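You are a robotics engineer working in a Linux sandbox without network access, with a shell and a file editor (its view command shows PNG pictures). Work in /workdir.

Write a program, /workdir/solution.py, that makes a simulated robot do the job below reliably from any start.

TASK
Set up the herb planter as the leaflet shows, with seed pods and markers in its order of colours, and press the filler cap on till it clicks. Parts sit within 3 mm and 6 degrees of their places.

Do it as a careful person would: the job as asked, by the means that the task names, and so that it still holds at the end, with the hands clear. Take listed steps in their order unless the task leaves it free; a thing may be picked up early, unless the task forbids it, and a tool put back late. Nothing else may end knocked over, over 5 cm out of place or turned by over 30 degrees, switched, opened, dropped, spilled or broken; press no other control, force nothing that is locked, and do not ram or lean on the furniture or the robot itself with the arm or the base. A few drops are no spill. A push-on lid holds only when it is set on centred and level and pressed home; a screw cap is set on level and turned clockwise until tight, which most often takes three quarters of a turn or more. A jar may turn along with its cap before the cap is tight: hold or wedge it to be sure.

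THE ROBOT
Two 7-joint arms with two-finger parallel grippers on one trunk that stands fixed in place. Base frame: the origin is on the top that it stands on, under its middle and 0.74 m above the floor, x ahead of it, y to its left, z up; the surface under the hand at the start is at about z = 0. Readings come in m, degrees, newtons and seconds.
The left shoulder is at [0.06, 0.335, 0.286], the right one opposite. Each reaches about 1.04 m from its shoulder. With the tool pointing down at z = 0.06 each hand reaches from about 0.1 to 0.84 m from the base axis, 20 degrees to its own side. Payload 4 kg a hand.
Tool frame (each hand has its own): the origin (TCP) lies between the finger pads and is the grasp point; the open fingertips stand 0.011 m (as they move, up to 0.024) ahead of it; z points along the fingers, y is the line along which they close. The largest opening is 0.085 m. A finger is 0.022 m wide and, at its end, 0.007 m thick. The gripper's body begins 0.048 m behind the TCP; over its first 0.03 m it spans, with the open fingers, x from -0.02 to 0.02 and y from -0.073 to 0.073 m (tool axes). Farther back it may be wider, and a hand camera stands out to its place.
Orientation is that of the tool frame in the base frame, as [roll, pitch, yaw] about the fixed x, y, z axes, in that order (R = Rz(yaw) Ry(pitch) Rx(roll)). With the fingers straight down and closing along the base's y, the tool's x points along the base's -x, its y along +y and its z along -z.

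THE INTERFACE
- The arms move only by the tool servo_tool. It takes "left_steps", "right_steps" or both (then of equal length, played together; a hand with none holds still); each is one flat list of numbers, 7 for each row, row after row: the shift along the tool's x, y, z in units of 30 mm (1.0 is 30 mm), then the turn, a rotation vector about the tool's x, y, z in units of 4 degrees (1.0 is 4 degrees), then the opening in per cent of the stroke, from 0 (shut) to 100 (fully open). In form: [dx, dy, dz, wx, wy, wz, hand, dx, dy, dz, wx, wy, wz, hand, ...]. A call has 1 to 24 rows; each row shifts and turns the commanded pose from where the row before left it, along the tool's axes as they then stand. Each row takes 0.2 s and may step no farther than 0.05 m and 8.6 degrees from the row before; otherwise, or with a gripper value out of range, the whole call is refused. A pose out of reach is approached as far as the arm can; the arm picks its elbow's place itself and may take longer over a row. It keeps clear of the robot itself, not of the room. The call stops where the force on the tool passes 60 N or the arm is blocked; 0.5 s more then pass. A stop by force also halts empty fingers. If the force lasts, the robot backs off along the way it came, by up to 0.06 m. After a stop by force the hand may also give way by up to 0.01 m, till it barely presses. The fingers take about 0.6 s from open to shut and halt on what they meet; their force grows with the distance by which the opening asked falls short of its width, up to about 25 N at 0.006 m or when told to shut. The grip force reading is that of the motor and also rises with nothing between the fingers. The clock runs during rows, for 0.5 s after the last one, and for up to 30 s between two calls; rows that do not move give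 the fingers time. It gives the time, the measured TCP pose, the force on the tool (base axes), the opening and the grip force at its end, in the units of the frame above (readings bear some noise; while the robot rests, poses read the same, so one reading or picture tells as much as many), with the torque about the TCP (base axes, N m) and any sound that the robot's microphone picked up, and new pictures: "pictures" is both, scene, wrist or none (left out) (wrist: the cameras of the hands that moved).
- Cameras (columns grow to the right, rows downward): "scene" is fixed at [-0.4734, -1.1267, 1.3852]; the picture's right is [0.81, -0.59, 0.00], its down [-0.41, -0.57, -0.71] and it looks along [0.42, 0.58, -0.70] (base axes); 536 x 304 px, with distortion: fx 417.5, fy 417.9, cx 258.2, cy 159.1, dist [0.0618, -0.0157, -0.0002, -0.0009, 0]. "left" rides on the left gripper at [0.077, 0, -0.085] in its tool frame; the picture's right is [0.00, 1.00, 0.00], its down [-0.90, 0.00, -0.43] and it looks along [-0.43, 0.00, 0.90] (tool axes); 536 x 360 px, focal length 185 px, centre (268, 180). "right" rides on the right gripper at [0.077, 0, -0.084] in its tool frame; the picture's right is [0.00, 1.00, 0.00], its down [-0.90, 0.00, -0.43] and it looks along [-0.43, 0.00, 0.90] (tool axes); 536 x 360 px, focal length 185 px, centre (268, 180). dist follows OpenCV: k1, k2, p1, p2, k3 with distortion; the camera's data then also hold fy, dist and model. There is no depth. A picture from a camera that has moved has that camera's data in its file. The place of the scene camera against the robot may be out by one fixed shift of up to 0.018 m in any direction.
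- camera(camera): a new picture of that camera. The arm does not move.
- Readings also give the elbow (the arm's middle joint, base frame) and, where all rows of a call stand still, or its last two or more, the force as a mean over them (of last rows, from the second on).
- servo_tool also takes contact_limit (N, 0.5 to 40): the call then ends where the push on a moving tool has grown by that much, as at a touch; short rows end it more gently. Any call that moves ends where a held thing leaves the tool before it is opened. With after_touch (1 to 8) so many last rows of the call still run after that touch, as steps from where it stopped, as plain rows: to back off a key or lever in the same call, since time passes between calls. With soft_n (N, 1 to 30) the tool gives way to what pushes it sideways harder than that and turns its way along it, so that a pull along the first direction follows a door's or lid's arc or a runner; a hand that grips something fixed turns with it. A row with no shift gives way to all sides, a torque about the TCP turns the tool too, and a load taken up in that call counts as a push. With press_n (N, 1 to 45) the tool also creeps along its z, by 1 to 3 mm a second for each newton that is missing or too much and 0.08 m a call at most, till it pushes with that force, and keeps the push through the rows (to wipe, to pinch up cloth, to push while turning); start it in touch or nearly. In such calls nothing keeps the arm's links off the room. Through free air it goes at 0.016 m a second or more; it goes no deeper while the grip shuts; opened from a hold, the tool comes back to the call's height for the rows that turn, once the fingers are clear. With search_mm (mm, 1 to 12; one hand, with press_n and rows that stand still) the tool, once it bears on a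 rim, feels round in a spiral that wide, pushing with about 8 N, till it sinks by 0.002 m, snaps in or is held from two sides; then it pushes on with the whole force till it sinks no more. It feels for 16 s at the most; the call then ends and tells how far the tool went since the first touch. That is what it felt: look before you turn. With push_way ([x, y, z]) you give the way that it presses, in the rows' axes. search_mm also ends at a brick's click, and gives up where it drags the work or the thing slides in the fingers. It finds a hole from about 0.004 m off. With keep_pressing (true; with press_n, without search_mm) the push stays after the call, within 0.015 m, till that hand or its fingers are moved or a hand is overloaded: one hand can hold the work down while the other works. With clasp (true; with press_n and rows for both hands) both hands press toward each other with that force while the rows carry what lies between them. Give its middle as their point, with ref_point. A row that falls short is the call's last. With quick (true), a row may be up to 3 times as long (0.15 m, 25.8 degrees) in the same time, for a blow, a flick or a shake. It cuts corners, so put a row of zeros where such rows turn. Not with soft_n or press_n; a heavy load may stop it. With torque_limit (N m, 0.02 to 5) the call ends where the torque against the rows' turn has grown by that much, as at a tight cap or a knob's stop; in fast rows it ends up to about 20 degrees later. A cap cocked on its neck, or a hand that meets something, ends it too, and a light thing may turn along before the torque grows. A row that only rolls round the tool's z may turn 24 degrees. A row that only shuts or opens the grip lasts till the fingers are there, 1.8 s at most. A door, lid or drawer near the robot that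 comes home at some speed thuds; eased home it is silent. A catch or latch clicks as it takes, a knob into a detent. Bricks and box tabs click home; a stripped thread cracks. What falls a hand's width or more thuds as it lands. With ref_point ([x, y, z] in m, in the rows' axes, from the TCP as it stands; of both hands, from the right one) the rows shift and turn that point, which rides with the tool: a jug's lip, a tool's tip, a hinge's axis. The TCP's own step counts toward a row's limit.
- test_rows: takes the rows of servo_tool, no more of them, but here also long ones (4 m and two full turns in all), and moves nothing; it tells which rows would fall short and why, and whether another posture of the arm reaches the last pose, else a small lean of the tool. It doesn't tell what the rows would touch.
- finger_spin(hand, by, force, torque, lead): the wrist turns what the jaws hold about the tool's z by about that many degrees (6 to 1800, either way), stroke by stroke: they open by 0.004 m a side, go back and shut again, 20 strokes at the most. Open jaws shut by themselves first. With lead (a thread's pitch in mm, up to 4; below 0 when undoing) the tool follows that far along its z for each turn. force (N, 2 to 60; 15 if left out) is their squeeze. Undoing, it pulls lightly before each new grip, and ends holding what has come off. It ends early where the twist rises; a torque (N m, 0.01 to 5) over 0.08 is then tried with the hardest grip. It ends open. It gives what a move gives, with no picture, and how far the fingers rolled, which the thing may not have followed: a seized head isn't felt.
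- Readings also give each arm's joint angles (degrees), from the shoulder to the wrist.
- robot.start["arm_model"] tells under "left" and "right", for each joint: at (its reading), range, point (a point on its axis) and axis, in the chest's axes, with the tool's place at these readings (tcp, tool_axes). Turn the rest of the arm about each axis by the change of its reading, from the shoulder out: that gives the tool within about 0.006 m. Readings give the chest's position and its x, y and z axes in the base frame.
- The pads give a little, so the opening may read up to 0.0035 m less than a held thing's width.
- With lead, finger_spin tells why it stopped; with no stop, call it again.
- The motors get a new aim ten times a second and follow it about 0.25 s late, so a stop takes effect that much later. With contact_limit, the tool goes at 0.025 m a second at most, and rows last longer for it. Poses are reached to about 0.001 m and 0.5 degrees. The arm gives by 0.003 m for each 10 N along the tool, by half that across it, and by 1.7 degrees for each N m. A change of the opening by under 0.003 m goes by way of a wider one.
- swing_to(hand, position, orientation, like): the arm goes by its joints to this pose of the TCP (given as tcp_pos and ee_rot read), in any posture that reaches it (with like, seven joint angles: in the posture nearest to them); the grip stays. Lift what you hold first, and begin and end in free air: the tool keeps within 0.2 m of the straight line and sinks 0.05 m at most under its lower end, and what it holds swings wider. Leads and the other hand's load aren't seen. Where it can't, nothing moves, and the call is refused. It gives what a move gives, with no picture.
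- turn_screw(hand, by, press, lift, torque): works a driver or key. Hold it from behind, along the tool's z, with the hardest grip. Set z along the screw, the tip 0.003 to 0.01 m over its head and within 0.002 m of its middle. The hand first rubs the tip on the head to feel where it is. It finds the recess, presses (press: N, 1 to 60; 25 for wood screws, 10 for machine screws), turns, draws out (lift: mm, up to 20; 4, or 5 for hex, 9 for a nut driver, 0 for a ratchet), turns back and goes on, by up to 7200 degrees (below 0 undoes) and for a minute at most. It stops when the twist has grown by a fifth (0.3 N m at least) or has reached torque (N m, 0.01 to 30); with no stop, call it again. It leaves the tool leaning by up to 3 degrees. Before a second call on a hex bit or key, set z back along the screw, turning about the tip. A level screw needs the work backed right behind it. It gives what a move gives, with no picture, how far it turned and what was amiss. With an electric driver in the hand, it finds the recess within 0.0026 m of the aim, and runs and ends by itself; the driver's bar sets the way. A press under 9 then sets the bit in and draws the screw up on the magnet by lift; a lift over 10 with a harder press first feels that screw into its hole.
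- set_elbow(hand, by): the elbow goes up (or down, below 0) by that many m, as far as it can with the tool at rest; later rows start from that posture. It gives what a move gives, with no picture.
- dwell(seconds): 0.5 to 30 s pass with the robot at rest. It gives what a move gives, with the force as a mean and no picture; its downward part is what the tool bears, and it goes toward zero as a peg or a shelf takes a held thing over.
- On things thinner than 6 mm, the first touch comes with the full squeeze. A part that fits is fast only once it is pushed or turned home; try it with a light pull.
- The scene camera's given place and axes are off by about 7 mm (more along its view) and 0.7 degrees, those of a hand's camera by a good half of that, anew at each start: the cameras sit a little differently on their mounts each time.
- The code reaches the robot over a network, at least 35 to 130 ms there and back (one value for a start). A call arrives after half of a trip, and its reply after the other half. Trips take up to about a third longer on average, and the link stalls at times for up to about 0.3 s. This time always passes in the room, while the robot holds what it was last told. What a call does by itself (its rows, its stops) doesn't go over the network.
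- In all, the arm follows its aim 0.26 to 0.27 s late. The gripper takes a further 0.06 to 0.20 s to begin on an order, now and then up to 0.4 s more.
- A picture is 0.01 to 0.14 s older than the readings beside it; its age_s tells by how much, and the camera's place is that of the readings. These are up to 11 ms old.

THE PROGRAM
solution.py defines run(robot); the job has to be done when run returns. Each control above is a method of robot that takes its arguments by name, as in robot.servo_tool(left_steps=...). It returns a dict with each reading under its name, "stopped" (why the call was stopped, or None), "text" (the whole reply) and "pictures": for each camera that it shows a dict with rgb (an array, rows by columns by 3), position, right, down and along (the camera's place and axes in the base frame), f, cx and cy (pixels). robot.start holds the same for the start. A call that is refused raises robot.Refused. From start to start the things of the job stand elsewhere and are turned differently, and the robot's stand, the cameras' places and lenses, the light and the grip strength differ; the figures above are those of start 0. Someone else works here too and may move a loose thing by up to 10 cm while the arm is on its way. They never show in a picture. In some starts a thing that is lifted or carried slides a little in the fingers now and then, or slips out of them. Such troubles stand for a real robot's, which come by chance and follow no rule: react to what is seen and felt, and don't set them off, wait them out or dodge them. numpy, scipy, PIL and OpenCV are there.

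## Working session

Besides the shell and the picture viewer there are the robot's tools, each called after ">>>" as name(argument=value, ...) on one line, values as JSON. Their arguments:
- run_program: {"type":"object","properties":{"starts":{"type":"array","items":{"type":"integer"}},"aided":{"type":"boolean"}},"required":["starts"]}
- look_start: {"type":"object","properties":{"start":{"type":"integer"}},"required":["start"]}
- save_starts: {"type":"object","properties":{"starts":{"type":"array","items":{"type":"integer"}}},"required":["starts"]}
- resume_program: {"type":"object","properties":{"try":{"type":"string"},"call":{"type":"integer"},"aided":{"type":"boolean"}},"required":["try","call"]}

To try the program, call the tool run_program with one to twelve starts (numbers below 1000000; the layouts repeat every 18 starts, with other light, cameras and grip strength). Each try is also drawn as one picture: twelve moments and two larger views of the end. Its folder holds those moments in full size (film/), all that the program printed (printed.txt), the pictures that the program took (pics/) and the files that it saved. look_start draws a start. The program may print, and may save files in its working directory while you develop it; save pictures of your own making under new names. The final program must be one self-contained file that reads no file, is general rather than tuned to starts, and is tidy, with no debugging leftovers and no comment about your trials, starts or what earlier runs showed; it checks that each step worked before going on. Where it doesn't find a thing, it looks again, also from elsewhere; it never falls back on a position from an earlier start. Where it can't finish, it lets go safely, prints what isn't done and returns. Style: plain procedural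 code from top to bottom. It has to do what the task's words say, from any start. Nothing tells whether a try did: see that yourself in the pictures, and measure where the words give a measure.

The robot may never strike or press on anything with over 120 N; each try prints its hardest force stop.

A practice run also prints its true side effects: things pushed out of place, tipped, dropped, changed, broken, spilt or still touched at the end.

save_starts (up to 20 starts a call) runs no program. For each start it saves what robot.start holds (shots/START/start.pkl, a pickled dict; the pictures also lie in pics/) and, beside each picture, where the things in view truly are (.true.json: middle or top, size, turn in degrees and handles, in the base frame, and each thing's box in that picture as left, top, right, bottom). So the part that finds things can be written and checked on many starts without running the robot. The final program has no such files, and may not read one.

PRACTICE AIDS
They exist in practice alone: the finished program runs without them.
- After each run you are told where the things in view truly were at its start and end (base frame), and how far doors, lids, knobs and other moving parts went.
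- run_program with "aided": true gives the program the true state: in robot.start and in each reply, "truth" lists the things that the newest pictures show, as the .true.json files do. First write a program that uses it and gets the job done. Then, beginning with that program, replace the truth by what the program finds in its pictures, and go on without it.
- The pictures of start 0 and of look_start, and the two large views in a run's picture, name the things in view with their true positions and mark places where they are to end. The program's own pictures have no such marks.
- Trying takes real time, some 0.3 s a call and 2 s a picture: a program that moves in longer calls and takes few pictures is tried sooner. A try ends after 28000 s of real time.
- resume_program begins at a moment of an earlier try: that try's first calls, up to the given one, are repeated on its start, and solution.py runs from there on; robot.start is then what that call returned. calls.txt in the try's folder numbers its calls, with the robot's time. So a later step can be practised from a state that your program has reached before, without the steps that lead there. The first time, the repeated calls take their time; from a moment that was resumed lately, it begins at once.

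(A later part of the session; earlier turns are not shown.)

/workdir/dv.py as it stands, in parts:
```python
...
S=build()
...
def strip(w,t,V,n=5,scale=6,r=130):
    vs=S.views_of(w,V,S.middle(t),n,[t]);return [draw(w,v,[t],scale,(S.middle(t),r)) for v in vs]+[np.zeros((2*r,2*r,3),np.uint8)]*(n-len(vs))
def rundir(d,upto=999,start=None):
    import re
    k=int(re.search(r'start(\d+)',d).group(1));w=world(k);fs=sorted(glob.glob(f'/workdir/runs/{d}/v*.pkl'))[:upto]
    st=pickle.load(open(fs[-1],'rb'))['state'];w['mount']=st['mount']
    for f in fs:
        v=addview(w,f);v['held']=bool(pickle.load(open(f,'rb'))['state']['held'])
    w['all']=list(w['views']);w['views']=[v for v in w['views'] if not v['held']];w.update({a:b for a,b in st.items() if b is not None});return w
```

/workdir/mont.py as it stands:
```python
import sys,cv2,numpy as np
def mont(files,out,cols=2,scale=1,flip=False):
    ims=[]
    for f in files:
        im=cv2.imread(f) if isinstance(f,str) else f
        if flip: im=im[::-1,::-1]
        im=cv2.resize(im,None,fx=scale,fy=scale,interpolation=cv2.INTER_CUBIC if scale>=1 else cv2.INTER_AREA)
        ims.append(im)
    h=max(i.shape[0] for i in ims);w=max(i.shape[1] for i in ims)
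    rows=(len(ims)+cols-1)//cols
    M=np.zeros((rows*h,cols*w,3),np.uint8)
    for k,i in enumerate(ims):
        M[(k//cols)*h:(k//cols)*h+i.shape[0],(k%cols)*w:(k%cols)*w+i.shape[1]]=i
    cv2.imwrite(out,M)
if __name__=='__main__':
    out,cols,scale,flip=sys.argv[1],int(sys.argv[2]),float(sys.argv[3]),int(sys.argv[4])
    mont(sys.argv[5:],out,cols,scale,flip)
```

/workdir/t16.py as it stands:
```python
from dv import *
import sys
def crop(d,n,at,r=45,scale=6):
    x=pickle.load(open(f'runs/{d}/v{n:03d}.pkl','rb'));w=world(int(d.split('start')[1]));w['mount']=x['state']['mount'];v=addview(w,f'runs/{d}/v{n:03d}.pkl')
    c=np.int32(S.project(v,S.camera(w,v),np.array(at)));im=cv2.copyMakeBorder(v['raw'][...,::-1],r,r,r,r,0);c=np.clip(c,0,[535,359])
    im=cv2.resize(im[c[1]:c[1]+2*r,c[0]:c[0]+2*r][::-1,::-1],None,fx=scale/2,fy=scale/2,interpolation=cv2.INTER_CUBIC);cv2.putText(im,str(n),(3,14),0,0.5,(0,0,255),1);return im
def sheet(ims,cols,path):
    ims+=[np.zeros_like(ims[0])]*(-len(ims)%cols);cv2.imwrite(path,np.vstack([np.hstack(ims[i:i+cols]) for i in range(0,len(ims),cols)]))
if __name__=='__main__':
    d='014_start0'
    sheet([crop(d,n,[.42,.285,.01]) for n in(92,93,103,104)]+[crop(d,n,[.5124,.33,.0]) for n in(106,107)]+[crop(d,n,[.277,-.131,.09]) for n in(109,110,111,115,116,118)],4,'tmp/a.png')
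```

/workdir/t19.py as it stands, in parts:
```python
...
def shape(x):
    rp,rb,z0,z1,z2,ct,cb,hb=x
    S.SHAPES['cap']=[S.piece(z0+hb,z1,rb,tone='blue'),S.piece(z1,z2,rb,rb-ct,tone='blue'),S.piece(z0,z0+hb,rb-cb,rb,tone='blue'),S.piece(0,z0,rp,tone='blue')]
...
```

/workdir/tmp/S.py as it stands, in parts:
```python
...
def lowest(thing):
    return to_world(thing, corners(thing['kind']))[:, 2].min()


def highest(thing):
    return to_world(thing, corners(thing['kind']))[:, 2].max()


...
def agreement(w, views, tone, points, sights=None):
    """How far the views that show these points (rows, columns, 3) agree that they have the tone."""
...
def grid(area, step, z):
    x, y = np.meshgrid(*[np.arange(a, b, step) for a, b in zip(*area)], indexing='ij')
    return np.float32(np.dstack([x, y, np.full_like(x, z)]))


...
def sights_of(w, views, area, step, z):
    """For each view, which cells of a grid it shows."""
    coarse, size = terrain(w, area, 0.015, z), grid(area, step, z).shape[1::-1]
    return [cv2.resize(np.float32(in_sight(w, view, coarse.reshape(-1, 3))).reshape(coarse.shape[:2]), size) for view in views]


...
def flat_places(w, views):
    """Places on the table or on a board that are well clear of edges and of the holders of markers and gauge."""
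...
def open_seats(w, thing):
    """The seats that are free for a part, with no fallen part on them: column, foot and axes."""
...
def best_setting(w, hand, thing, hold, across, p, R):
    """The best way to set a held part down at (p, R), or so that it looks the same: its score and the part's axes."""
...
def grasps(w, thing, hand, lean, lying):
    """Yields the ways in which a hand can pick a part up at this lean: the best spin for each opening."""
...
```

>>> run_program(starts=[19,20,21,22,23,24,25,26,28,29,31,32], aided=true)

```text
start 19: the program ran to its end; ended at 1321 s after 721 calls; force stops 0; side effects: none; picture: runs/017_start19/film.png
truly, at the start (base frame, m): planter deck middle [0.367, 0.075, 0.025], turned 0.0 degrees; pod cup middle [0.417, -0.586, 0.038], turned -137.0 degrees; basil seed pod middle [0.217, -0.255, 0.034], turned 46.0 degrees; sprouting dome middle [0.4, -0.458, 0.028], turned -149.0 degrees; basil marker middle [0.332, 0.171, 0.03], turned -90.0 degrees; pod cup middle [0.629, -0.437, 0.03], turned -25.0 degrees; chive seed pod middle [0.222, -0.457, 0.042], turned 1.0 degrees; sprouting dome middle [0.329, -0.624, 0.024], turned -159.0 degrees; chive marker middle [0.472, 0.171, 0.03], turned -90.0 degrees; dill seed pod middle [0.575, -0.55, 0.034], turned 164.0 degrees; sprouting dome middle [0.139, -0.52, 0.02], turned 162.0 degrees; dill marker middle [0.262, 0.171, 0.03], turned -90.0 degrees; pod cup middle [0.499, -0.576, 0.038], turned -16.0 degrees; thyme seed pod middle [0.491, -0.277, 0.034], turned 35.0 degrees; sprouting dome middle [0.249, -0.661, 0.02], turned -90.0 degrees; thyme marker middle [0.402, 0.171, 0.03], turned -90.0 degrees
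truly, at the end (base frame, m): planter deck middle [0.366, -0.172, 0.077], turned -90.0 degrees; pod cup middle [0.371, -0.214, 0.049], turned 89.0 degrees; basil seed pod middle [0.371, -0.064, 0.056], turned -58.0 degrees; sprouting dome middle [0.37, -0.28, 0.088], turned 120.0 degrees; basil marker middle [0.327, -0.065, 0.087], turned -90.0 degrees; pod cup middle [0.37, -0.28, 0.049], turned 93.0 degrees; chive seed pod middle [0.371, -0.131, 0.056], turned 15.0 degrees; sprouting dome middle [0.371, -0.065, 0.088], turned 63.0 degrees; chive marker middle [0.327, -0.131, 0.087], turned -90.0 degrees; pod cup middle [0.37, -0.131, 0.049], turned 97.0 degrees; dill seed pod middle [0.37, -0.214, 0.056], turned 125.0 degrees; sprouting dome middle [0.37, -0.131, 0.088], turned -92.0 degrees; dill marker middle [0.327, -0.215, 0.087], turned -90.0 degrees; pod cup middle [0.371, -0.065, 0.049], turned 120.0 degrees; thyme seed pod middle [0.37, -0.281, 0.056], turned 69.0 degrees; sprouting dome middle [0.37, -0.215, 0.088], turned 91.0 degrees

start 20: the program ran to its end; ended at 1265 s after 739 calls; force stops 0; side effects: none; picture: runs/017_start20/film.png
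truly, at the start (base frame, m): planter deck middle [0.343, 0.084, 0.025], turned -3.0 degrees; pod cup middle [0.19, -0.345, 0.03], turned 158.0 degrees; basil seed pod middle [0.468, -0.209, 0.034], turned -150.0 degrees; sprouting dome middle [0.426, -0.379, 0.028], turned 22.0 degrees; basil marker middle [0.314, 0.182, 0.03], turned -93.0 degrees; pod cup middle [0.246, -0.136, 0.03], turned 40.0 degrees; sprouting dome middle [0.405, -0.477, 0.028], turned -165.0 degrees; chive marker middle [0.454, 0.174, 0.03], turned -93.0 degrees; pod cup middle [0.1, -0.44, 0.03], turned 89.0 degrees; dill seed pod middle [0.572, -0.456, 0.034], turned -94.0 degrees; sprouting dome middle [0.36, -0.615, 0.025], turned 62.0 degrees; dill marker middle [0.244, 0.186, 0.03], turned -93.0 degrees; pod cup middle [0.488, -0.285, 0.03], turned 101.0 degrees; thyme seed pod middle [0.151, -0.526, 0.034], turned -1.0 degrees; sprouting dome middle [0.538, -0.587, 0.024], turned 162.0 degrees; thyme marker middle [0.384, 0.178, 0.03], turned -93.0 degrees
truly, at the end (base frame, m): planter deck middle [0.367, -0.172, 0.077], turned -90.0 degrees; pod cup middle [0.371, -0.213, 0.049], turned 97.0 degrees; basil seed pod middle [0.372, -0.064, 0.056], turned -45.0 degrees; sprouting dome middle [0.371, -0.214, 0.088], turned 156.0 degrees; basil marker middle [0.328, -0.063, 0.087], turned -90.0 degrees; pod cup middle [0.372, -0.064, 0.049], turned -20.0 degrees; chive seed pod middle [0.371, -0.13, 0.056], turned -114.0 degrees; sprouting dome middle [0.372, -0.131, 0.088], turned 165.0 degrees; chive marker middle [0.328, -0.129, 0.087], turned -90.0 degrees; pod cup middle [0.37, -0.281, 0.049], turned -121.0 degrees; dill seed pod middle [0.372, -0.213, 0.056], turned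 41.0 degrees; sprouting dome middle [0.37, -0.279, 0.088], turned -57.0 degrees; dill marker middle [0.327, -0.214, 0.087], turned -90.0 degrees; pod cup middle [0.372, -0.13, 0.049], turned 162.0 degrees; thyme seed pod middle [0.371, -0.281, 0.056], turned 149.0 degrees; sprouting dome middle [0.372, -0.064, 0.088], turned 136.0 degrees

start 21: the program ran to its end; ended at 1698 s after 855 calls; force stops 0; side effects: none; picture: runs/017_start21/film.png
truly, at the start (base frame, m): planter deck middle [0.213, 0.067, 0.024], turned -1.0 degrees; basil seed pod middle [0.384, -0.363, 0.042], turned 99.0 degrees; sprouting dome middle [0.185, -0.304, 0.02], turned 105.0 degrees; basil marker middle [0.332, 0.171, 0.03], turned -90.0 degrees; pod cup middle [0.43, -0.669, 0.03], turned 158.0 degrees; chive seed pod middle [0.254, -0.159, 0.034], turned -40.0 degrees; sprouting dome middle [0.282, -0.719, 0.02], turned -78.0 degrees; chive marker middle [0.472, 0.171, 0.03], turned -90.0 degrees; pod cup middle [0.487, -0.288, 0.03], turned 170.0 degrees; dill seed pod middle [0.135, -0.454, 0.034], turned 87.0 degrees; sprouting dome middle [0.308, -0.419, 0.028], turned -12.0 degrees; dill marker middle [0.262, 0.171, 0.03], turned -90.0 degrees; pod cup middle [0.632, -0.443, 0.03], turned -171.0 degrees; sprouting dome middle [0.587, -0.627, 0.02], turned 179.0 degrees; thyme marker middle [0.402, 0.171, 0.03], turned -90.0 degrees; float gauge middle [0.413, 0.088, 0.049], turned 173.0 degrees
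truly, at the end (base frame, m): planter deck middle [0.367, -0.173, 0.077], turned -90.0 degrees; pod cup middle [0.371, -0.28, 0.049], turned -132.0 degrees; basil seed pod middle [0.371, -0.063, 0.056], turned -140.0 degrees; sprouting dome middle [0.371, -0.13, 0.088], turned 121.0 degrees; basil marker middle [0.326, -0.065, 0.087], turned -90.0 degrees; pod cup middle [0.371, -0.064, 0.049], turned -126.0 degrees; chive seed pod middle [0.37, -0.129, 0.056], turned 21.0 degrees; sprouting dome middle [0.371, -0.279, 0.088], turned 43.0 degrees; chive marker middle [0.327, -0.131, 0.087], turned -90.0 degrees; pod cup middle [0.37, -0.215, 0.049], turned -25.0 degrees; dill seed pod middle [0.371, -0.215, 0.056], turned -167.0 degrees; sprouting dome middle [0.371, -0.214, 0.088], turned -42.0 degrees; dill marker middle [0.327, -0.215, 0.087], turned -90.0 degrees; pod cup middle [0.371, -0.13, 0.049], turned -52.0 degrees; thyme seed pod middle [0.371, -0.279, 0.056], turned 20.0 degrees; sprouting dome middle [0.371, -0.064, 0.088], turned -121.0 degrees

start 22: the program ran to its end; ended at 1398 s after 743 calls; force stops 0; side effects: none; picture: runs/017_start22/film.png
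truly, at the start (base frame, m): planter deck middle [0.33, 0.094, 0.025], turned -4.0 degrees; pod cup middle [0.225, -0.284, 0.03], turned -56.0 degrees; basil seed pod middle [0.466, -0.49, 0.042], turned -173.0 degrees; basil marker middle [0.301, 0.192, 0.03], turned -94.0 degrees; pod cup middle [0.475, -0.219, 0.03], turned -4.0 degrees; chive seed pod middle [0.482, -0.547, 0.042], turned -88.0 degrees; sprouting dome middle [0.393, -0.402, 0.028], turned -106.0 degrees; chive marker middle [0.441, 0.182, 0.03], turned -94.0 degrees; pod cup middle [0.315, -0.371, 0.038], turned 20.0 degrees; dill seed pod middle [0.6, -0.462, 0.034], turned -117.0 degrees; sprouting dome middle [0.406, -0.61, 0.026], turned -40.0 degrees; dill marker middle [0.231, 0.196, 0.03], turned -94.0 degrees; pod cup middle [0.197, -0.195, 0.03], turned -113.0 degrees; thyme seed pod middle [0.26, -0.457, 0.042], turned -68.0 degrees; sprouting dome middle [0.583, -0.557, 0.02], turned -137.0 degrees; thyme marker middle [0.371, 0.187, 0.03], turned -94.0 degrees
truly, at the end (base frame, m): planter deck middle [0.367, -0.171, 0.077], turned -90.0 degrees; pod cup middle [0.371, -0.213, 0.049], turned 4.0 degrees; basil seed pod middle [0.37, -0.064, 0.056], turned 127.0 degrees; sprouting dome middle [0.371, -0.129, 0.088], turned -133.0 degrees; basil marker middle [0.326, -0.063, 0.087], turned -90.0 degrees; pod cup middle [0.371, -0.129, 0.049], turned 59.0 degrees; chive seed pod middle [0.37, -0.13, 0.056], turned -133.0 degrees; sprouting dome middle [0.372, -0.214, 0.088], turned 14.0 degrees; chive marker middle [0.326, -0.13, 0.087], turned -90.0 degrees; pod cup middle [0.371, -0.28, 0.049], turned 94.0 degrees; dill seed pod middle [0.371, -0.213, 0.056], turned 33.0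 degrees; sprouting dome middle [0.372, -0.279, 0.088], turned -162.0 degrees; dill marker middle [0.328, -0.213, 0.087], turned -90.0 degrees; pod cup middle [0.37, -0.063, 0.049], turned -173.0 degrees; thyme seed pod middle [0.37, -0.281, 0.056], turned 23.0 degrees; sprouting dome middle [0.37, -0.063, 0.088], turned 75.0 degrees

start 23: the program ran to its end; ended at 1266 s after 713 calls; force stops 0; side effects: none; picture: runs/017_start23/film.png
truly, at the start (base frame, m): planter deck middle [0.367, 0.075, 0.025], turned 0.0 degrees; pod cup middle [0.173, -0.218, 0.03], turned 110.0 degrees; basil seed pod middle [0.65, -0.457, 0.034], turned 151.0 degrees; sprouting dome middle [0.25, -0.4, 0.028], turned -105.0 degrees; basil marker middle [0.332, 0.171, 0.03], turned -90.0 degrees; pod cup middle [0.108, -0.086, 0.03], turned -140.0 degrees; chive seed pod middle [0.172, -0.401, 0.034], turned -138.0 degrees; sprouting dome middle [0.493, -0.576, 0.028], turned 25.0 degrees; chive marker middle [0.472, 0.171, 0.03], turned -90.0 degrees; pod cup middle [0.444, -0.389, 0.038], turned 47.0 degrees; dill seed pod middle [0.332, -0.545, 0.042], turned -80.0 degrees; sprouting dome middle [0.513, -0.698, 0.02], turned 109.0 degrees; dill marker middle [0.262, 0.171, 0.03], turned -90.0 degrees; pod cup middle [0.403, -0.476, 0.038], turned -37.0 degrees; thyme seed pod middle [0.601, -0.53, 0.034], turned -56.0 degrees; sprouting dome middle [0.25, -0.528, 0.028], turned -89.0 degrees
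truly, at the end (base frame, m): planter deck middle [0.367, -0.173, 0.077], turned -90.0 degrees; pod cup middle [0.37, -0.065, 0.049], turned 122.0 degrees; basil seed pod middle [0.37, -0.064, 0.056], turned 60.0 degrees; sprouting dome middle [0.37, -0.129, 0.088], turned -32.0 degrees; basil marker middle [0.326, -0.066, 0.087], turned -90.0 degrees; pod cup middle [0.371, -0.13, 0.049], turned -81.0 degrees; chive seed pod middle [0.371, -0.129, 0.056], turned 72.0 degrees; sprouting dome middle [0.37, -0.281, 0.088], turned 130.0 degrees; chive marker middle [0.326, -0.131, 0.087], turned -90.0 degrees; pod cup middle [0.37, -0.214, 0.049], turned -133.0 degrees; dill seed pod middle [0.37, -0.214, 0.056], turned 10.0 degrees; sprouting dome middle [0.37, -0.064, 0.088], turned -161.0 degrees; dill marker middle [0.327, -0.214, 0.087], turned -90.0 degrees; pod cup middle [0.37, -0.281, 0.049], turned 70.0 degrees; thyme seed pod middle [0.37, -0.281, 0.056], turned 97.0 degrees; sprouting dome middle [0.37, -0.215, 0.088], turned 91.0 degrees

start 24: the program ran to its end; ended at 1455 s after 781 calls; force stops 0; side effects: none; picture: runs/017_start24/film.png
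truly, at the start (base frame, m): planter deck middle [0.354, 0.073, 0.025], turned -1.0 degrees; pod cup middle [0.248, -0.174, 0.03], turned 134.0 degrees; basil seed pod middle [0.192, -0.268, 0.034], turned -90.0 degrees; sprouting dome middle [0.325, -0.621, 0.024], turned -145.0 degrees; basil marker middle [0.321, 0.169, 0.03], turned -91.0 degrees; pod cup middle [0.26, -0.37, 0.038], turned 93.0 degrees; chive seed pod middle [0.486, -0.537, 0.042], turned -169.0 degrees; sprouting dome middle [0.422, -0.661, 0.02], turned -31.0 degrees; chive marker middle [0.461, 0.167, 0.03], turned -91.0 degrees; pod cup middle [0.451, -0.405, 0.038], turned 65.0 degrees; dill seed pod middle [0.378, -0.549, 0.042], turned 6.0 degrees; sprouting dome middle [0.411, -0.484, 0.028], turned -172.0 degrees; dill marker middle [0.251, 0.171, 0.03], turned -91.0 degrees; pod cup middle [0.483, -0.283, 0.03], turned -43.0 degrees; thyme seed pod middle [0.169, -0.403, 0.034], turned 62.0 degrees; sprouting dome middle [0.609, -0.438, 0.02], turned -162.0 degrees
truly, at the end (base frame, m): planter deck middle [0.367, -0.173, 0.077], turned -90.0 degrees; pod cup middle [0.371, -0.215, 0.049], turned 74.0 degrees; basil seed pod middle [0.369, -0.064, 0.056], turned 136.0 degrees; sprouting dome middle [0.37, -0.13, 0.088], turned -8.0 degrees; basil marker middle [0.326, -0.065, 0.087], turned -90.0 degrees; pod cup middle [0.373, -0.281, 0.049], turned 123.0 degrees; chive seed pod middle [0.37, -0.13, 0.056], turned -109.0 degrees; sprouting dome middle [0.372, -0.28, 0.088], turned 92.0 degrees; chive marker middle [0.327, -0.132, 0.087], turned -90.0 degrees; pod cup middle [0.371, -0.13, 0.049], turned 64.0 degrees; dill seed pod middle [0.372, -0.215, 0.056], turned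 -144.0 degrees; sprouting dome middle [0.371, -0.215, 0.088], turned -22.0 degrees; dill marker middle [0.328, -0.215, 0.087], turned -90.0 degrees; pod cup middle [0.37, -0.065, 0.049], turned -30.0 degrees; thyme seed pod middle [0.372, -0.281, 0.056], turned 47.0 degrees; sprouting dome middle [0.37, -0.064, 0.088], turned -12.0 degrees

start 25: the program ran to its end; ended at 1553 s after 855 calls; force stops 0; side effects: none; picture: runs/017_start25/film.png
truly, at the start (base frame, m): planter deck middle [0.357, 0.082, 0.025], turned 5.0 degrees; pod cup middle [0.256, -0.538, 0.038], turned 114.0 degrees; basil seed pod middle [0.23, -0.226, 0.034], turned 136.0 degrees; sprouting dome middle [0.665, -0.65, 0.02], turned -84.0 degrees; basil marker middle [0.313, 0.175, 0.03], turned -85.0 degrees; pod cup middle [0.353, -0.36, 0.038], turned -86.0 degrees; sprouting dome middle [0.38, -0.711, 0.02], turned 137.0 degrees; chive marker middle [0.453, 0.187, 0.03], turned -85.0 degrees; pod cup middle [0.206, -0.079, 0.03], turned -157.0 degrees; dill seed pod middle [0.384, -0.481, 0.042], turned 135.0 degrees; sprouting dome middle [0.202, -0.676, 0.02], turned -126.0 degrees; dill marker middle [0.244, 0.169, 0.03], turned -85.0 degrees; pod cup middle [0.481, -0.269, 0.03], turned 5.0 degrees; thyme seed pod middle [0.232, -0.417, 0.042], turned -49.0 degrees; sprouting dome middle [0.468, -0.471, 0.028], turned -139.0 degrees; thyme marker middle [0.383, 0.181, 0.03], turned -85.0 degrees
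truly, at the end (base frame, m): planter deck middle [0.367, -0.172, 0.077], turned -90.0 degrees; pod cup middle [0.37, -0.214, 0.049], turned 174.0 degrees; basil seed pod middle [0.371, -0.065, 0.056], turned -165.0 degrees; sprouting dome middle [0.372, -0.13, 0.088], turned 125.0 degrees; basil marker middle [0.328, -0.064, 0.087], turned -90.0 degrees; pod cup middle [0.371, -0.279, 0.049], turned -101.0 degrees; chive seed pod middle [0.371, -0.13, 0.056], turned -132.0 degrees; sprouting dome middle [0.37, -0.28, 0.088], turned 167.0 degrees; chive marker middle [0.328, -0.131, 0.087], turned -90.0 degrees; pod cup middle [0.372, -0.064, 0.049], turned 127.0 degrees; dill seed pod middle [0.37, -0.213, 0.056], turned -62.0 degrees; sprouting dome middle [0.369, -0.214, 0.088], turned 8.0 degrees; dill marker middle [0.328, -0.214, 0.087], turned -90.0 degrees; pod cup middle [0.372, -0.13, 0.049], turned 80.0 degrees; thyme seed pod middle [0.37, -0.279, 0.056], turned 71.0 degrees; sprouting dome middle [0.372, -0.065, 0.088], turned 176.0 degrees

start 26: the program ran to its end; ended at 1276 s after 723 calls; force stops 0; side effects: none; picture: runs/017_start26/film.png
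truly, at the start (base frame, m): planter deck middle [0.169, -0.114, 0.021], turned 68.0 degrees; pod cup middle [0.456, -0.684, 0.03], turned 137.0 degrees; basil seed pod middle [0.489, -0.137, 0.034], turned 168.0 degrees; sprouting dome middle [0.334, -0.533, 0.028], turned -156.0 degrees; basil marker middle [0.329, 0.159, 0.03], turned -88.0 degrees; pod cup middle [0.459, -0.519, 0.038], turned -87.0 degrees; chive seed pod middle [0.167, -0.41, 0.034], turned -46.0 degrees; sprouting dome middle [0.479, -0.306, 0.02], turned 39.0 degrees; chive marker middle [0.469, 0.163, 0.03], turned -88.0 degrees; pod cup middle [0.406, -0.395, 0.038], turned 90.0 degrees; dill seed pod middle [0.246, -0.553, 0.042], turned 68.0 degrees; sprouting dome middle [0.652, -0.603, 0.02], turned -110.0 degrees; dill marker middle [0.259, 0.157, 0.03], turned -88.0 degrees; pod cup middle [0.641, -0.506, 0.03], turned 9.0 degrees; thyme seed pod middle [0.091, -0.437, 0.034], turned 28.0 degrees; sprouting dome middle [0.343, -0.462, 0.028], turned 5.0 degrees
truly, at the end (base frame, m): planter deck middle [0.367, -0.173, 0.077], turned -90.0 degrees; pod cup middle [0.37, -0.131, 0.049], turned -28.0 degrees; basil seed pod middle [0.371, -0.065, 0.056], turned 138.0 degrees; sprouting dome middle [0.371, -0.214, 0.088], turned 68.0 degrees; basil marker middle [0.327, -0.066, 0.087], turned -90.0 degrees; pod cup middle [0.371, -0.065, 0.049], turned -39.0 degrees; chive seed pod middle [0.37, -0.131, 0.056], turned 59.0 degrees; sprouting dome middle [0.371, -0.065, 0.088], turned 40.0 degrees; chive marker middle [0.326, -0.13, 0.087], turned -90.0 degrees; pod cup middle [0.371, -0.281, 0.049], turned 45.0 degrees; dill seed pod middle [0.371, -0.213, 0.056], turned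 142.0 degrees; sprouting dome middle [0.37, -0.131, 0.088], turned 176.0 degrees; dill marker middle [0.328, -0.215, 0.087], turned -90.0 degrees; pod cup middle [0.372, -0.213, 0.049], turned 38.0 degrees; thyme seed pod middle [0.371, -0.28, 0.056], turned 57.0 degrees; sprouting dome middle [0.371, -0.281, 0.088], turned 66.0 degrees

start 28: the program ran to its end; ended at 1374 s after 723 calls; force stops 0; side effects: none; picture: runs/017_start28/film.png
truly, at the start (base frame, m): planter deck middle [0.33, 0.451, 0.025], turned -177.0 degrees; pod cup middle [0.171, 0.035, 0.02], turned 129.0 degrees; basil seed pod middle [0.183, 0.197, 0.034], turned 159.0 degrees; sprouting dome middle [0.236, -0.215, 0.025], turned 73.0 degrees; basil marker middle [0.332, 0.571, 0.03], turned -90.0 degrees; pod cup middle [0.624, -0.038, 0.03], turned 103.0 degrees; chive seed pod middle [0.221, -0.049, 0.042], turned -81.0 degrees; sprouting dome middle [0.476, -0.182, 0.028], turned -106.0 degrees; chive marker middle [0.472, 0.571, 0.03], turned -90.0 degrees; pod cup middle [0.332, 0.041, 0.038], turned -13.0 degrees; dill seed pod middle [0.353, -0.074, 0.042], turned -112.0 degrees; sprouting dome middle [0.486, 0.092, 0.02], turned 167.0 degrees; dill marker middle [0.262, 0.571, 0.03], turned -90.0 degrees; pod cup middle [0.107, -0.008, 0.03], turned 36.0 degrees; thyme seed pod middle [0.215, 0.127, 0.034], turned 28.0 degrees; sprouting dome middle [0.439, -0.285, 0.02], turned 67.0 degrees
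truly, at the end (base frame, m): planter deck middle [0.367, 0.228, 0.077], turned -90.0 degrees; pod cup middle [0.371, 0.27, 0.049], turned 61.0 degrees; basil seed pod middle [0.37, 0.335, 0.056], turned 69.0 degrees; sprouting dome middle [0.371, 0.335, 0.088], turned -47.0 degrees; basil marker middle [0.327, 0.336, 0.087], turned -89.0 degrees; pod cup middle [0.372, 0.12, 0.049], turned -121.0 degrees; chive seed pod middle [0.371, 0.27, 0.056], turned -65.0 degrees; sprouting dome middle [0.371, 0.186, 0.088], turned -91.0 degrees; chive marker middle [0.326, 0.27, 0.087], turned -90.0 degrees; pod cup middle [0.371, 0.186, 0.049], turned 46.0 degrees; dill seed pod middle [0.371, 0.186, 0.056], turned -96.0 degrees; sprouting dome middle [0.371, 0.12, 0.088], turned 167.0 degrees; dill marker middle [0.328, 0.186, 0.087], turned -90.0 degrees; pod cup middle [0.37, 0.336, 0.049], turned 6.0 degrees; thyme seed pod middle [0.371, 0.12, 0.056], turned -56.0 degrees; sprouting dome middle [0.371, 0.27, 0.088], turned -143.0 degrees

start 29: the program ran to its end; ended at 1330 s after 732 calls; force stops 0; side effects: none; picture: runs/017_start29/film.png
truly, at the start (base frame, m): planter deck middle [0.367, 0.075, 0.025], turned 0.0 degrees; pod cup middle [0.162, -0.148, 0.03], turned 133.0 degrees; basil seed pod middle [0.382, -0.728, 0.034], turned -164.0 degrees; sprouting dome middle [0.609, -0.56, 0.02], turned -172.0 degrees; basil marker middle [0.332, 0.171, 0.03], turned -90.0 degrees; pod cup middle [0.117, -0.432, 0.03], turned 53.0 degrees; chive seed pod middle [0.497, -0.54, 0.042], turned -72.0 degrees; sprouting dome middle [0.34, -0.511, 0.028], turned -45.0 degrees; chive marker middle [0.472, 0.171, 0.03], turned -90.0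 degrees; pod cup middle [0.458, -0.401, 0.038], turned 169.0 degrees; dill seed pod middle [0.442, -0.69, 0.034], turned -66.0 degrees; sprouting dome middle [0.494, -0.473, 0.028], turned 169.0 degrees; dill marker middle [0.262, 0.171, 0.03], turned -90.0 degrees; pod cup middle [0.486, -0.249, 0.03], turned -134.0 degrees; thyme seed pod middle [0.229, -0.291, 0.034], turned 32.0 degrees; sprouting dome middle [0.595, -0.444, 0.02], turned 12.0 degrees
truly, at the end (base frame, m): planter deck middle [0.367, -0.171, 0.077], turned -90.0 degrees; pod cup middle [0.371, -0.129, 0.049], turned 71.0 degrees; basil seed pod middle [0.372, -0.063, 0.056], turned -148.0 degrees; sprouting dome middle [0.369, -0.279, 0.088], turned 39.0 degrees; basil marker middle [0.326, -0.062, 0.087], turned -90.0 degrees; pod cup middle [0.37, -0.279, 0.049], turned 38.0 degrees; chive seed pod middle [0.372, -0.129, 0.056], turned -29.0 degrees; sprouting dome middle [0.37, -0.212, 0.088], turned 150.0 degrees; chive marker middle [0.327, -0.129, 0.087], turned -90.0 degrees; pod cup middle [0.371, -0.063, 0.049], turned 147.0 degrees; dill seed pod middle [0.371, -0.213, 0.056], turned 71.0 degrees; sprouting dome middle [0.371, -0.063, 0.088], turned 153.0 degrees; dill marker middle [0.326, -0.212, 0.087], turned -90.0 degrees; pod cup middle [0.371, -0.213, 0.049], turned -150.0 degrees; thyme seed pod middle [0.37, -0.279, 0.056], turned 44.0 degrees; sprouting dome middle [0.371, -0.129, 0.088], turned 131.0 degrees

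start 31: the program ran to its end; ended at 2063 s after 955 calls; force stops 0; side effects: none; picture: runs/017_start31/film.png
truly, at the start (base frame, m): planter deck middle [0.304, 0.241, 0.025], turned 3.0 degrees; basil seed pod middle [0.122, -0.455, 0.034], turned 152.0 degrees; sprouting dome middle [0.544, -0.483, 0.02], turned -12.0 degrees; basil marker middle [0.264, 0.335, 0.03], turned -87.0 degrees; pod cup middle [0.441, -0.212, 0.038], turned -108.0 degrees; chive seed pod middle [0.201, -0.057, 0.034], turned -156.0 degrees; sprouting dome middle [0.225, -0.32, 0.028], turned 93.0 degrees; chive marker middle [0.403, 0.343, 0.03], turned -87.0 degrees; pod cup middle [0.273, -0.221, 0.038], turned -161.0 degrees; dill seed pod middle [0.191, -0.53, 0.034], turned -1.0 degrees; sprouting dome middle [0.226, -0.398, 0.028], turned -75.0 degrees; dill marker middle [0.194, 0.331, 0.03], turned -87.0 degrees; thyme seed pod middle [0.436, -0.405, 0.042], turned -65.0 degrees; sprouting dome middle [0.612, -0.37, 0.02], turned -162.0 degrees; thyme marker middle [0.333, 0.339, 0.03], turned -87.0 degrees; float gauge middle [0.234, 0.503, 0.041], turned 90.0 degrees
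truly, at the end (base frame, m): planter deck middle [0.316, -0.023, 0.077], turned -90.0 degrees; basil seed pod middle [0.32, 0.086, 0.056], turned -12.0 degrees; sprouting dome middle [0.32, 0.085, 0.088], turned 124.0 degrees; basil marker middle [0.436, 0.445, 0.006], turned -74.0 degrees; pod cup middle [0.32, 0.085, 0.049], turned -48.0 degrees; chive seed pod middle [0.32, 0.019, 0.056], turned -138.0 degrees; sprouting dome middle [0.32, 0.02, 0.088], turned -87.0 degrees; chive marker middle [0.277, 0.02, 0.087], turned -90.0 degrees; pod cup middle [0.321, -0.064, 0.049], turned -147.0 degrees; dill seed pod middle [0.321, -0.064, 0.056], turned 118.0 degrees; sprouting dome middle [0.321, -0.065, 0.088], turned -60.0 degrees; dill marker middle [0.277, -0.066, 0.087], turned -90.0 degrees; pod cup middle [0.32, 0.02, 0.049], turned -27.0 degrees; thyme seed pod middle [0.321, -0.13, 0.056], turned 85.0 degrees; sprouting dome middle [0.321, -0.131, 0.088], turned -29.0 degrees; thyme marker middle [0.277, -0.13, 0.087], turned -90.0 degrees

start 32: the program ran to its end; ended at 1678 s after 904 calls; force stops 0; side effects: none; picture: runs/017_start32/film.png
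truly, at the start (base frame, m): planter deck middle [0.365, 0.308, 0.025], turned 1.0 degrees; pod cup middle [0.277, -0.446, 0.03], turned 110.0 degrees; basil seed pod middle [0.081, -0.156, 0.034], turned -112.0 degrees; sprouting dome middle [0.21, -0.334, 0.026], turned 149.0 degrees; basil marker middle [0.329, 0.404, 0.03], turned -89.0 degrees; pod cup middle [0.148, 0.022, 0.03], turned 50.0 degrees; chive seed pod middle [0.427, -0.457, 0.034], turned 125.0 degrees; sprouting dome middle [0.573, -0.489, 0.02], turned 137.0 degrees; chive marker middle [0.469, 0.405, 0.03], turned -89.0 degrees; pod cup middle [0.622, -0.257, 0.03], turned 67.0 degrees; sprouting dome middle [0.241, -0.152, 0.028], turned 93.0 degrees; dill marker middle [0.259, 0.403, 0.03], turned -89.0 degrees; pod cup middle [0.24, 0.018, 0.03], turned -12.0 degrees; thyme seed pod middle [0.242, -0.058, 0.034], turned 3.0 degrees; sprouting dome middle [0.546, -0.345, 0.024], turned 130.0 degrees; thyme marker middle [0.399, 0.404, 0.03], turned -89.0 degrees
truly, at the end (base frame, m): planter deck middle [0.368, 0.028, 0.077], turned -90.0 degrees; pod cup middle [0.372, -0.08, 0.049], turned -45.0 degrees; basil seed pod middle [0.371, 0.137, 0.056], turned -50.0 degrees; sprouting dome middle [0.371, 0.07, 0.088], turned 166.0 degrees; basil marker middle [0.327, 0.137, 0.087], turned -90.0 degrees; pod cup middle [0.371, -0.014, 0.049], turned -151.0 degrees; chive seed pod middle [0.372, 0.07, 0.056], turned -161.0 degrees; sprouting dome middle [0.371, 0.137, 0.088], turned -89.0 degrees; chive marker middle [0.328, 0.07, 0.087], turned -90.0 degrees; pod cup middle [0.371, 0.136, 0.049], turned 83.0 degrees; dill seed pod middle [0.371, -0.014, 0.056], turned 152.0 degrees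; sprouting dome middle [0.372, -0.08, 0.088], turned 139.0 degrees; dill marker middle [0.328, -0.014, 0.087], turned -88.0 degrees; pod cup middle [0.372, 0.071, 0.049], turned -162.0 degrees; thyme seed pod middle [0.372, -0.08, 0.056], turned 49.0 degrees; sprouting dome middle [0.37, -0.014, 0.088], turned -92.0 degrees
```

```bash
cd /workdir; cp -r src tmp/src_017; for s in 19 20 21 22 23 24 25 26 28 29 31 32; do echo "== $s"; ./an.sh 017_start$s 150 | grep -v "^PICK dome.*t 1[0-9]*\.[0-9]$xx" | sed 's/ tilt 0 / /; s/slid.*//' ; done | grep -v "END t" | head -150
```

```text
== 19
PICK yellow pod right lean 0 total 2.9 [0.5751 -0.55 -0. ] goal 42 t 682.8
  [74]DOUBT yellow pod [0.5748 -0.5501 0. ] 0.82
  [76]GONE yellow pod [0.5748 -0.5501 0. ]
PICK yellow pod right lean 45 total 1.7 [0.6352 -0.6237 0.0122] tilt 83 goal None t 797.1
  [144]The planter is set up.
== 20
PICK yellow marker right lean 0 total 3.4 [0.2439 0.1861 0.008 ] goal 42 t 779.0
  [87]DOUBT yellow marker [0.2447 0.1856 0.008 ] 0.41
PICK dome right lean 0 total 3.2 [0.534 -0.587 0.0072] tilt 8 goal -108 t 986.0
  [110]DOUBT dome [0.534 -0.5869 0.0063] 0.66
  [113]GONE dome [0.534 -0.5869 0.0063]
  [143]The planter is set up.
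== 21
  [17]swing refused right [0.3943 0.0683 0.18 ] [63.3829 29.6426 0. 97.7863 32.1514 47.5871 -89.357 ] it found no way there; nothing moved
PICK deck right lean 10 total 3.0 [0.214 0.0669 0.0082] tilt 3 goal -108 t 170.2
  [28] . r 233.7 n 8 p [0.211 0.069 0.176] F [-0.1, -0.2, -0.2] w 0.0003 stopped in row 8 (right hand): the held thing left the tool; the commanded po
  [28]PUT FAILED, lost
  [29]swing refused left [0.0871 0.0212 0.18 ] [104.9653 19.8536 0. 114.8331 23.0315 62.28 -138.8394] it found no way there; nothing moved
PICK cap left lean 20 total 2.3 [0.686 0.1007 0. ] goal -108 t 401.1
  [54] . l 435.9 n 1 p [0.426 -0.128 0.163] F [-4.4, -3.5, 0.3] w 0.0003 {'swing': [-6, 0, 0, 1, 0, 0, -2]} stopped (left hand): the held thing left t
  [54]PUT FAILED, lost
PICK cap left lean 40 total 1.8 [0.5485 0.074 0.0135] tilt 90 goal None t 614.3
PICK cap right lean 10 total 2.7 [0.164 0.0759 0. ] goal -108 t 674.4
  [82]DOUBT cap [0.1632 0.0761 -0. ] 0.78
  [84]GONE cap [0.1632 0.0761 -0. ]
  [86]swing refused left [0.0871 0.0212 0.18 ] [104.9653 19.8536 0. 114.8331 23.0315 62.28 -138.8394] it found no way there; nothing moved
  [185]The planter is set up.
== 22
PICK gauge left lean 10 total 3.2 [0.6429 0.0959 0. ] goal -108 t 468.0
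  [60] hold gauge match 0.37 55 shift [-0. 0. -0.2] [-0. 0. 0.] 
PICK cup right lean 0 total 3.0 [0.4745 -0.2188 -0. ] goal -108 t 528.7
  [64]DOUBT cup [0.4751 -0.2182 -0. ] 0.58
PICK green pod right lean 0 total 2.9 [0.466 -0.49 0.008] goal -108 t 817.2
  [97]DOUBT dome [0.4063 -0.6057 0.0088] 0.66
  [161]The planter is set up.
== 23
  [133]The planter is set up.
== 24
PICK gauge left lean 0 total 3.3 [0.5667 0.2259 0. ] goal -108 t 294.2
  [43] hold gauge match 0.38 45 shift [-0. -0. -0.5] [-0. 0. 0.] 
PICK purple pod right lean 0 total 2.9 [0.4862 -0.5369 0.008 ] goal -42 t 556.0
  [71]DOUBT dome [0.3244 -0.6178 0.0063] 0.62
PICK yellow marker right lean 0 total 3.4 [0.2507 0.1709 0.008 ] goal 42 t 816.9
  [98]DOUBT yellow marker [0.2507 0.1709 0.008 ] 0.78
PICK purple marker left lean 0 total 3.3 [0.4608 0.1667 0.008 ] goal -42 t 835.5
  [102] . l 853.1 n 8 p [0.461 0.166 0.166] F [0.3, 0.2, 1.1] w 0.0002 stopped in row 8 (left hand): the held thing left the tool; the commanded pose 
  [102]PUT FAILED, lost
  [124] . r 1043.8 n 1 p [0.512 -0.416 0.172] F [-0.8, 0.8, -0.8] w 0.0 {'swing': [-10, 1, -1, -2, 1, 1, -11]} stopped (right hand): the held thing le
  [124]PUT FAILED, lost
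  [173]The planter is set up.
== 25
  [16]swing refused right [0.131 0.0739 0.18 ] [79.8272 21.8971 0. 104.4941 -0. 53.6088 -104.8272] it found no way there; nothing moved
PICK cup right lean 10 total 2.9 [0.3531 -0.3595 0.008 ] goal 42 t 477.1
  [52]DOUBT cup [0.3531 -0.3601 0.008 ] 0.66
PICK yellow marker right lean 0 total 3.4 [0.2434 0.1683 0.008 ] goal 42 t 855.9
  [93]DOUBT yellow marker [0.2434 0.1683 0.008 ] 0.72
PICK purple marker left lean 0 total 3.3 [0.453 0.1864 0.008 ] goal -42 t 874.7
  [97] . l 894.8 n 8 p [0.452 0.188 0.185] F [-0.2, 0.2, -1.5] w 0.0 stopped in row 8 (left hand): the held thing left the tool; the commanded pose is
  [97]PUT FAILED, lost
PICK red marker right lean 0 total 3.1 [0.3831 0.1807 0.008 ] goal 108 t 951.4
  [108]DOUBT red marker [0.3822 0.1804 0.008 ] 0.43
PICK red marker right lean 0 total 2.8 [0.3811 0.1808 0.008 ] goal 108 t 1039.9
  [116] . r 1062.8 n 1 p [0.441 -0.052 0.202] F [0.5, -0.3, 0.3] w 0.0 {'swing': [2, 2, 0, -3, -1, 1, -1]} stopped (right hand): the held thing left t
  [116]PUT FAILED, lost
  [175]The planter is set up.
== 26
PICK cup right lean 0 total 3.0 [0.4589 -0.519 0.008 ] goal -108 t 365.2
  [47]DOUBT cup [0.459 -0.5191 0.008 ] 0.88
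  [49]GONE cup [0.459 -0.5191 0.008 ]
PICK yellow pod right lean 10 total 2.8 [0.2462 -0.5528 0.008 ] goal 42 t 662.1
  [81]DOUBT yellow pod [0.2459 -0.5525 0.008 ] 0.61
  [83]GONE yellow pod [0.2459 -0.5525 0.008 ]
PICK yellow marker right lean 0 total 3.4 [0.258 0.1572 0.008 ] goal 42 t 880.1
  [107]DOUBT yellow marker [0.2581 0.1559 0.008 ] 0.57
  [151]The planter is set up.
== 28
PICK gauge left lean 0 total 3.3 [0.4344 0.7165 0. ] goal -108 t 318.7
  [42] hold gauge match 0.34 44 shift [-0. 0. -0.3] [-0. -0. 0.] 
PICK cup right lean 60 total 1.6 [0.1995 0.0357 0.0138] tilt 78 goal None t 522.0
PICK yellow marker left lean 10 total 3.1 [0.2616 0.5714 0.008 ] goal 42 t 959.2
  [99]DOUBT yellow marker [0.2616 0.5714 0.008 ] 0.73
  [140]The planter is set up.
== 29
  [16]swing refused right [0.0408 -0.1108 0.18 ] [121.1816 10.8115 0. 128.5633 21.6503 59.5564 -145.3607] it found no way there; nothing moved
PICK green marker right lean 0 total 3.3 [0.3319 0.1711 0.008 ] goal -108 t 785.6
  [87]PUT FAILED, lost
  [139]The planter is set up.
== 31
PICK cup left lean 40 total 2.3 [0.0827 -0.2262 -0. ] goal 108 t 529.9
  [59] . l 558.1 n 1 p [0.187 -0.063 0.24 ] F [0.2, 1.0, 0.6] w 0.0 {'swing': [4, 6, -2, -6, -3, 3, -23]} stopped (left hand): the held thing left the
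  [59]PUT FAILED, lost
PICK cup left lean 80 total 1.9 [0.1881 -0.1232 0.0138] tilt 78 goal None t 597.8
PICK cup left lean -40 total 2.5 [0.4833 0.4937 0.0138] tilt 78 goal 108 t 689.4
  [69] . l 712.2 n 11 p [0.507 0.426 0.09 ] F [1.3, 0.1, 2.9] w 0.0 stopped in row 9 (left hand): the held thing left the tool; the commanded pose is 
  [69]PUT FAILED, lost
PICK green marker right lean -10 total 3.0 [0.2633 0.3348 0.008 ] goal -108 t 1103.1
  [111] . r 1139.1 n 1 p [0.288 0.178 0.192] F [1.1, 0.0, -1.6] w 0.0 {'swing': [2, 10, -3, -18, 3, 8, -6]} stopped (right hand): the held thing left 
  [111]PUT FAILED, lost
PICK green marker right lean 80 total 2.0 [0.2945 0.2906 0.0101] tilt 90 goal None t 1255.4
  [126] . r 1311.3 n 1 p [0.402 0.142 0.156] F [0.7, -1.2, -1.0] w 0.0 {'swing': [19, 8, 0, -14, -6, 3, 43]} stopped (right hand): the held thing left
  [126]PUT FAILED, lost
  [153]NO PLAN marker
  [156]NO PLAN marker
  [159]NO PLAN marker
  [162]NO PLAN marker
  [165]STEP FAILED marker
  [172] hold dome match 0.45 194 shift [0. -0. 4.2] [-0. 0. -0.] 
  [180] hold dome match 0.38 165 shift [0. 0. -0.5] [-0. -0. 0.] 
  [188]NO PLAN marker
  [191]NO PLAN marker
  [194]NO PLAN marker
  [197]NO PLAN marker
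  [200]STEP FAILED marker
  [200]Not done: 1 x marker
== 32
PICK cup right lean 0 total 2.9 [0.1482 0.0222 -0. ] goal 42 t 523.3
  [57] . r 557.0 n 1 p [0.172 0.024 0.203] F [0.1, -0.5, -0.3] w 0.0 {'swing': [24, -8, -4, 13, 1, -4, 210]} stopped (right hand): the held thing left
  [57]PUT FAILED, lost
PICK cup right lean 10 total 2.8 [0.2771 -0.4465 -0. ] goal 108 t 660.1
  [68]PUT FAILED, lost
PICK cup right lean -100 total 2.8 [0.2542 -0.4441 0.0139] tilt 78 goal None t 712.2
PICK purple marker left lean 0 total 3.4 [0.4689 0.4046 0.008 ] goal -42 t 1104.3
  [108] . l 1128.2 n 1 p [0.415 0.17 0.182] F [0.7, 1.2, -0.6] w 0.0 {'swing': [-20, 2, 0, -3, 0, 1, 20]} stopped (left hand): the held thing left the
  [108]PUT FAILED, lost
PICK red marker left lean 0 total 3.1 [0.399 0.4041 0.008 ] goal 108 t 1150.1
  [114]DOUBT purple marker [0.4516 0.3151 0.0166] 0.60
  [116]GONE purple marker [0.4516 0.3151 0.0166]
  [167]The planter is set up.
```

```bash
cd /workdir && export OMP_NUM_THREADS=1 && awk '/PICK green marker right lean 80/{f=1} f' runs/017_start31/printed.txt | grep "spot\|PUT\|PICK\|refit\|survey" | head -24 | cut -c1-200; cat > t27.py <<'EOF'
from dv import *
from t16 import sheet
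w=rundir('017_start31',156);w['flat']=S.flat_places(w,w['views'][:30])
t=[t for t in w['things'] if t['kind']=='marker' and 'seat' not in t][0];print(t['p'],t['R'],S.lowest(t),S.highest(t),w['table'],t.get('moves'))
print([x for x in w['views'][-1]['truth'] if 'basil m' in x['name']])
for h in S.HANDS:
  for lean in S.LEANS:
    for s in (1,-1):
        g=list(S.grasps(w,t,h,s*lean,True))
        if g:print(h,s*lean,[(round(float(x['score']),2),x['across']) for x in g],[round(float(S.best_setting(w,h,t,g[0]['hold'],g[0]['across'],*goal[1:])[0]),2) for goal in S.open_seats(w,t)])
sheet(strip(w,t,w['views'][-12:],4,4,135),4,'tmp/a.png')
EOF
python t27.py
```

```text
PICK green marker right lean 80 total 2.0 [0.2945 0.2906 0.0101] tilt 90 goal None t 1255.4
PUT green marker score 1.3 [ 0.4094 -0.395   0.0099]
PUT green marker score 0.3 [ 0.4094 -0.395   0.0099]
PUT FAILED, lost
survey 44 views 7 need 0.0181
spots green [0.58]
   spot [0.3244 0.0915 0.1028] [0.0648] ('green marker', 0.33, 50, 87) leaning
survey 44 views 12 need 0.0594
spots green [0.49]
   spot [0.3119 0.084  0.1028] [0.0648] ('green marker', 0.33, 50, 90) leaning
survey 412 views 27 need 0.2294
spots green [0.52 0.46]
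   spot [0.4395 0.4435 0.008 ] [0.    0.008] ('green marker', 0.89, 230, 87) lying
survey 4 views 3 need 0.0
   refit green marker 2 match 0.87 116 [0.3 0.2 0.8] tilt 87
survey 4 views 3 need 0.0
   refit green marker 2 match 0.89 87 [ 0.3 -0.2  1.1] tilt 88
survey 4 views 3 need 0.0
   refit green marker 2 match 0.90 93 [ 0.1 -0.3  0.9] tilt 88
survey 4 views 3 need 0.0
   refit green marker 2 match 0.87 90 [ 0.1 -0.1  0.9] tilt 88
PICK dome right lean 0 total 3.3 [ 0.5445 -0.4828  0.    ] tilt 0 goal -108 t 1672.9
   refit dome 1 match 0.58 220 [-0.6  0.2 -1.1] tilt 0
   refit dome 1 match 0.51 176 [-0.7  0.5 -0.1] tilt 0
[0.456  0.4505 0.006 ] [[ 0.2604 -0.0722 -0.9628]
 [-0.9278  0.2573 -0.2702]
 [ 0.2673  0.9636  0.    ]] 5.622571851325239e-07 0.012054831783612654 (array([-0.088, -0.654]), array([0.692, 0.614])) None
[{'name': 'basil marker', 'centre': [0.436, 0.445, 0.006], 'size': [0.032, 0.004, 0.043], 'yaw': -74.0, 'tilt': 87, 'foot_top_z': [-0.001, 0.013]}]
```

View /workdir/tmp/a.png

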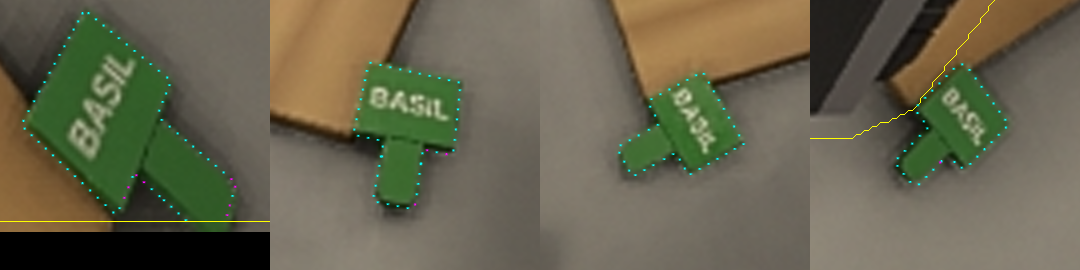

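```bash
cd /workdir && export OMP_NUM_THREADS=1 && awk '/PICK green marker right lean 80/{f=1} f' runs/017_start31/printed.txt | awk '/PUT FAILED/{exit} 1' | tail -12 | cut -c1-330; grep -h "test " runs/017*/printed.txt | grep -v "every row" | cut -c1-200 | head; grep -c "no route" runs/017*/printed.txt | grep -v ":0"; cat > t28.py <<'EOF'
from dv import *
from t16 import sheet
ims=[]
for d,n in(('017_start31',28),('017_start31',156),('017_start26',30),('017_start28',34)):
    w=rundir(d,n);cells=S.grid(w['table'],0.004,0.008);t0=time.time();V=w['views']
    sights=S.sights_of(w,V,w['table'],0.004,0.009);wood=S.agreement(w,V,'wood',cells,sights);print(time.time()-t0)
    im=cv2.cvtColor(np.uint8(255*wood),cv2.COLOR_GRAY2BGR);im=cv2.copyMakeBorder(im,0,200-im.shape[0],0,330-im.shape[1],0);ims.append(cv2.resize(im[::-1,::-1],None,fx=1.6,fy=1.6))
sheet(ims,2,'tmp/a.png')
EOF
python t28.py
```

```text
   . r 1301.8 n 8 p [0.297 0.26  0.041] err [-0.3  1.4 -0.8] 0.4 elb 16 q7 32.0 F [0.5, -0.3, 0.8] w 0.0579   
   . r 1302.5 n 1 p [0.297 0.26  0.042] err [0.1 0.1 0.9] 0.1 elb 15 q7 32.0 F [-0.1, -0.4, 0.5] w 0.0579   
   pic 126
  AUDIT green marker [ 0.  -0.7  0. ] tilt 90/90 
   . r 1303.5 n 1 p [0.297 0.258 0.043] err [ 0.1 -0.2  0.9] 0.4 elb 15 q7 30.9 F [-0.5, -1.0, -0.8] w 0.0579   
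   . r 1304.5 n 2 p [0.298 0.257 0.034] err [ 0.5 -1.3 -0.8] 0.1 elb 13 q7 31.4 F [0.0, 0.4, 0.0] w 0.0579 {'contact_limit': 4}  
   . r 1305.3 n 1 p [0.297 0.258 0.035] err [-0.3  0.3  0.2] 0.1 elb 18 q7 31.3 F [0.7, 0.0, 0.1] w 0.0579   
   . r 1306.5 n 1 p [0.296 0.258 0.034] err [-0.2 -0.4 -0.5] 0.0 elb 18 q7 31.3 F [-0.1, 0.1, 0.1] w 0.0322   
   . r 1308.7 n 8 p [0.296 0.256 0.154] err [-0.3 -1.5 -1.6] 0.1 elb 14 q7 30.3 F [-0.7, 0.2, -0.6] w 0.0322   
PUT green marker score 1.3 [ 0.4094 -0.395   0.0099]
   . r 1311.3 n 1 p [0.402 0.142 0.156] err [-79.3 202.2  -1.3] 58.5 elb 9 q7 3.7 F [0.7, -1.2, -1.0] w 0.0 {'swing': [19, 8, 0, -14, -6, 3, 43]} stopped (right hand): the held thing left the tool; the commanded pose is now the measured one 
PUT green marker score 0.3 [ 0.4094 -0.395   0.0099]
1.5898098945617676
12.418715000152588
3.3863213062286377
2.975543260574341
```

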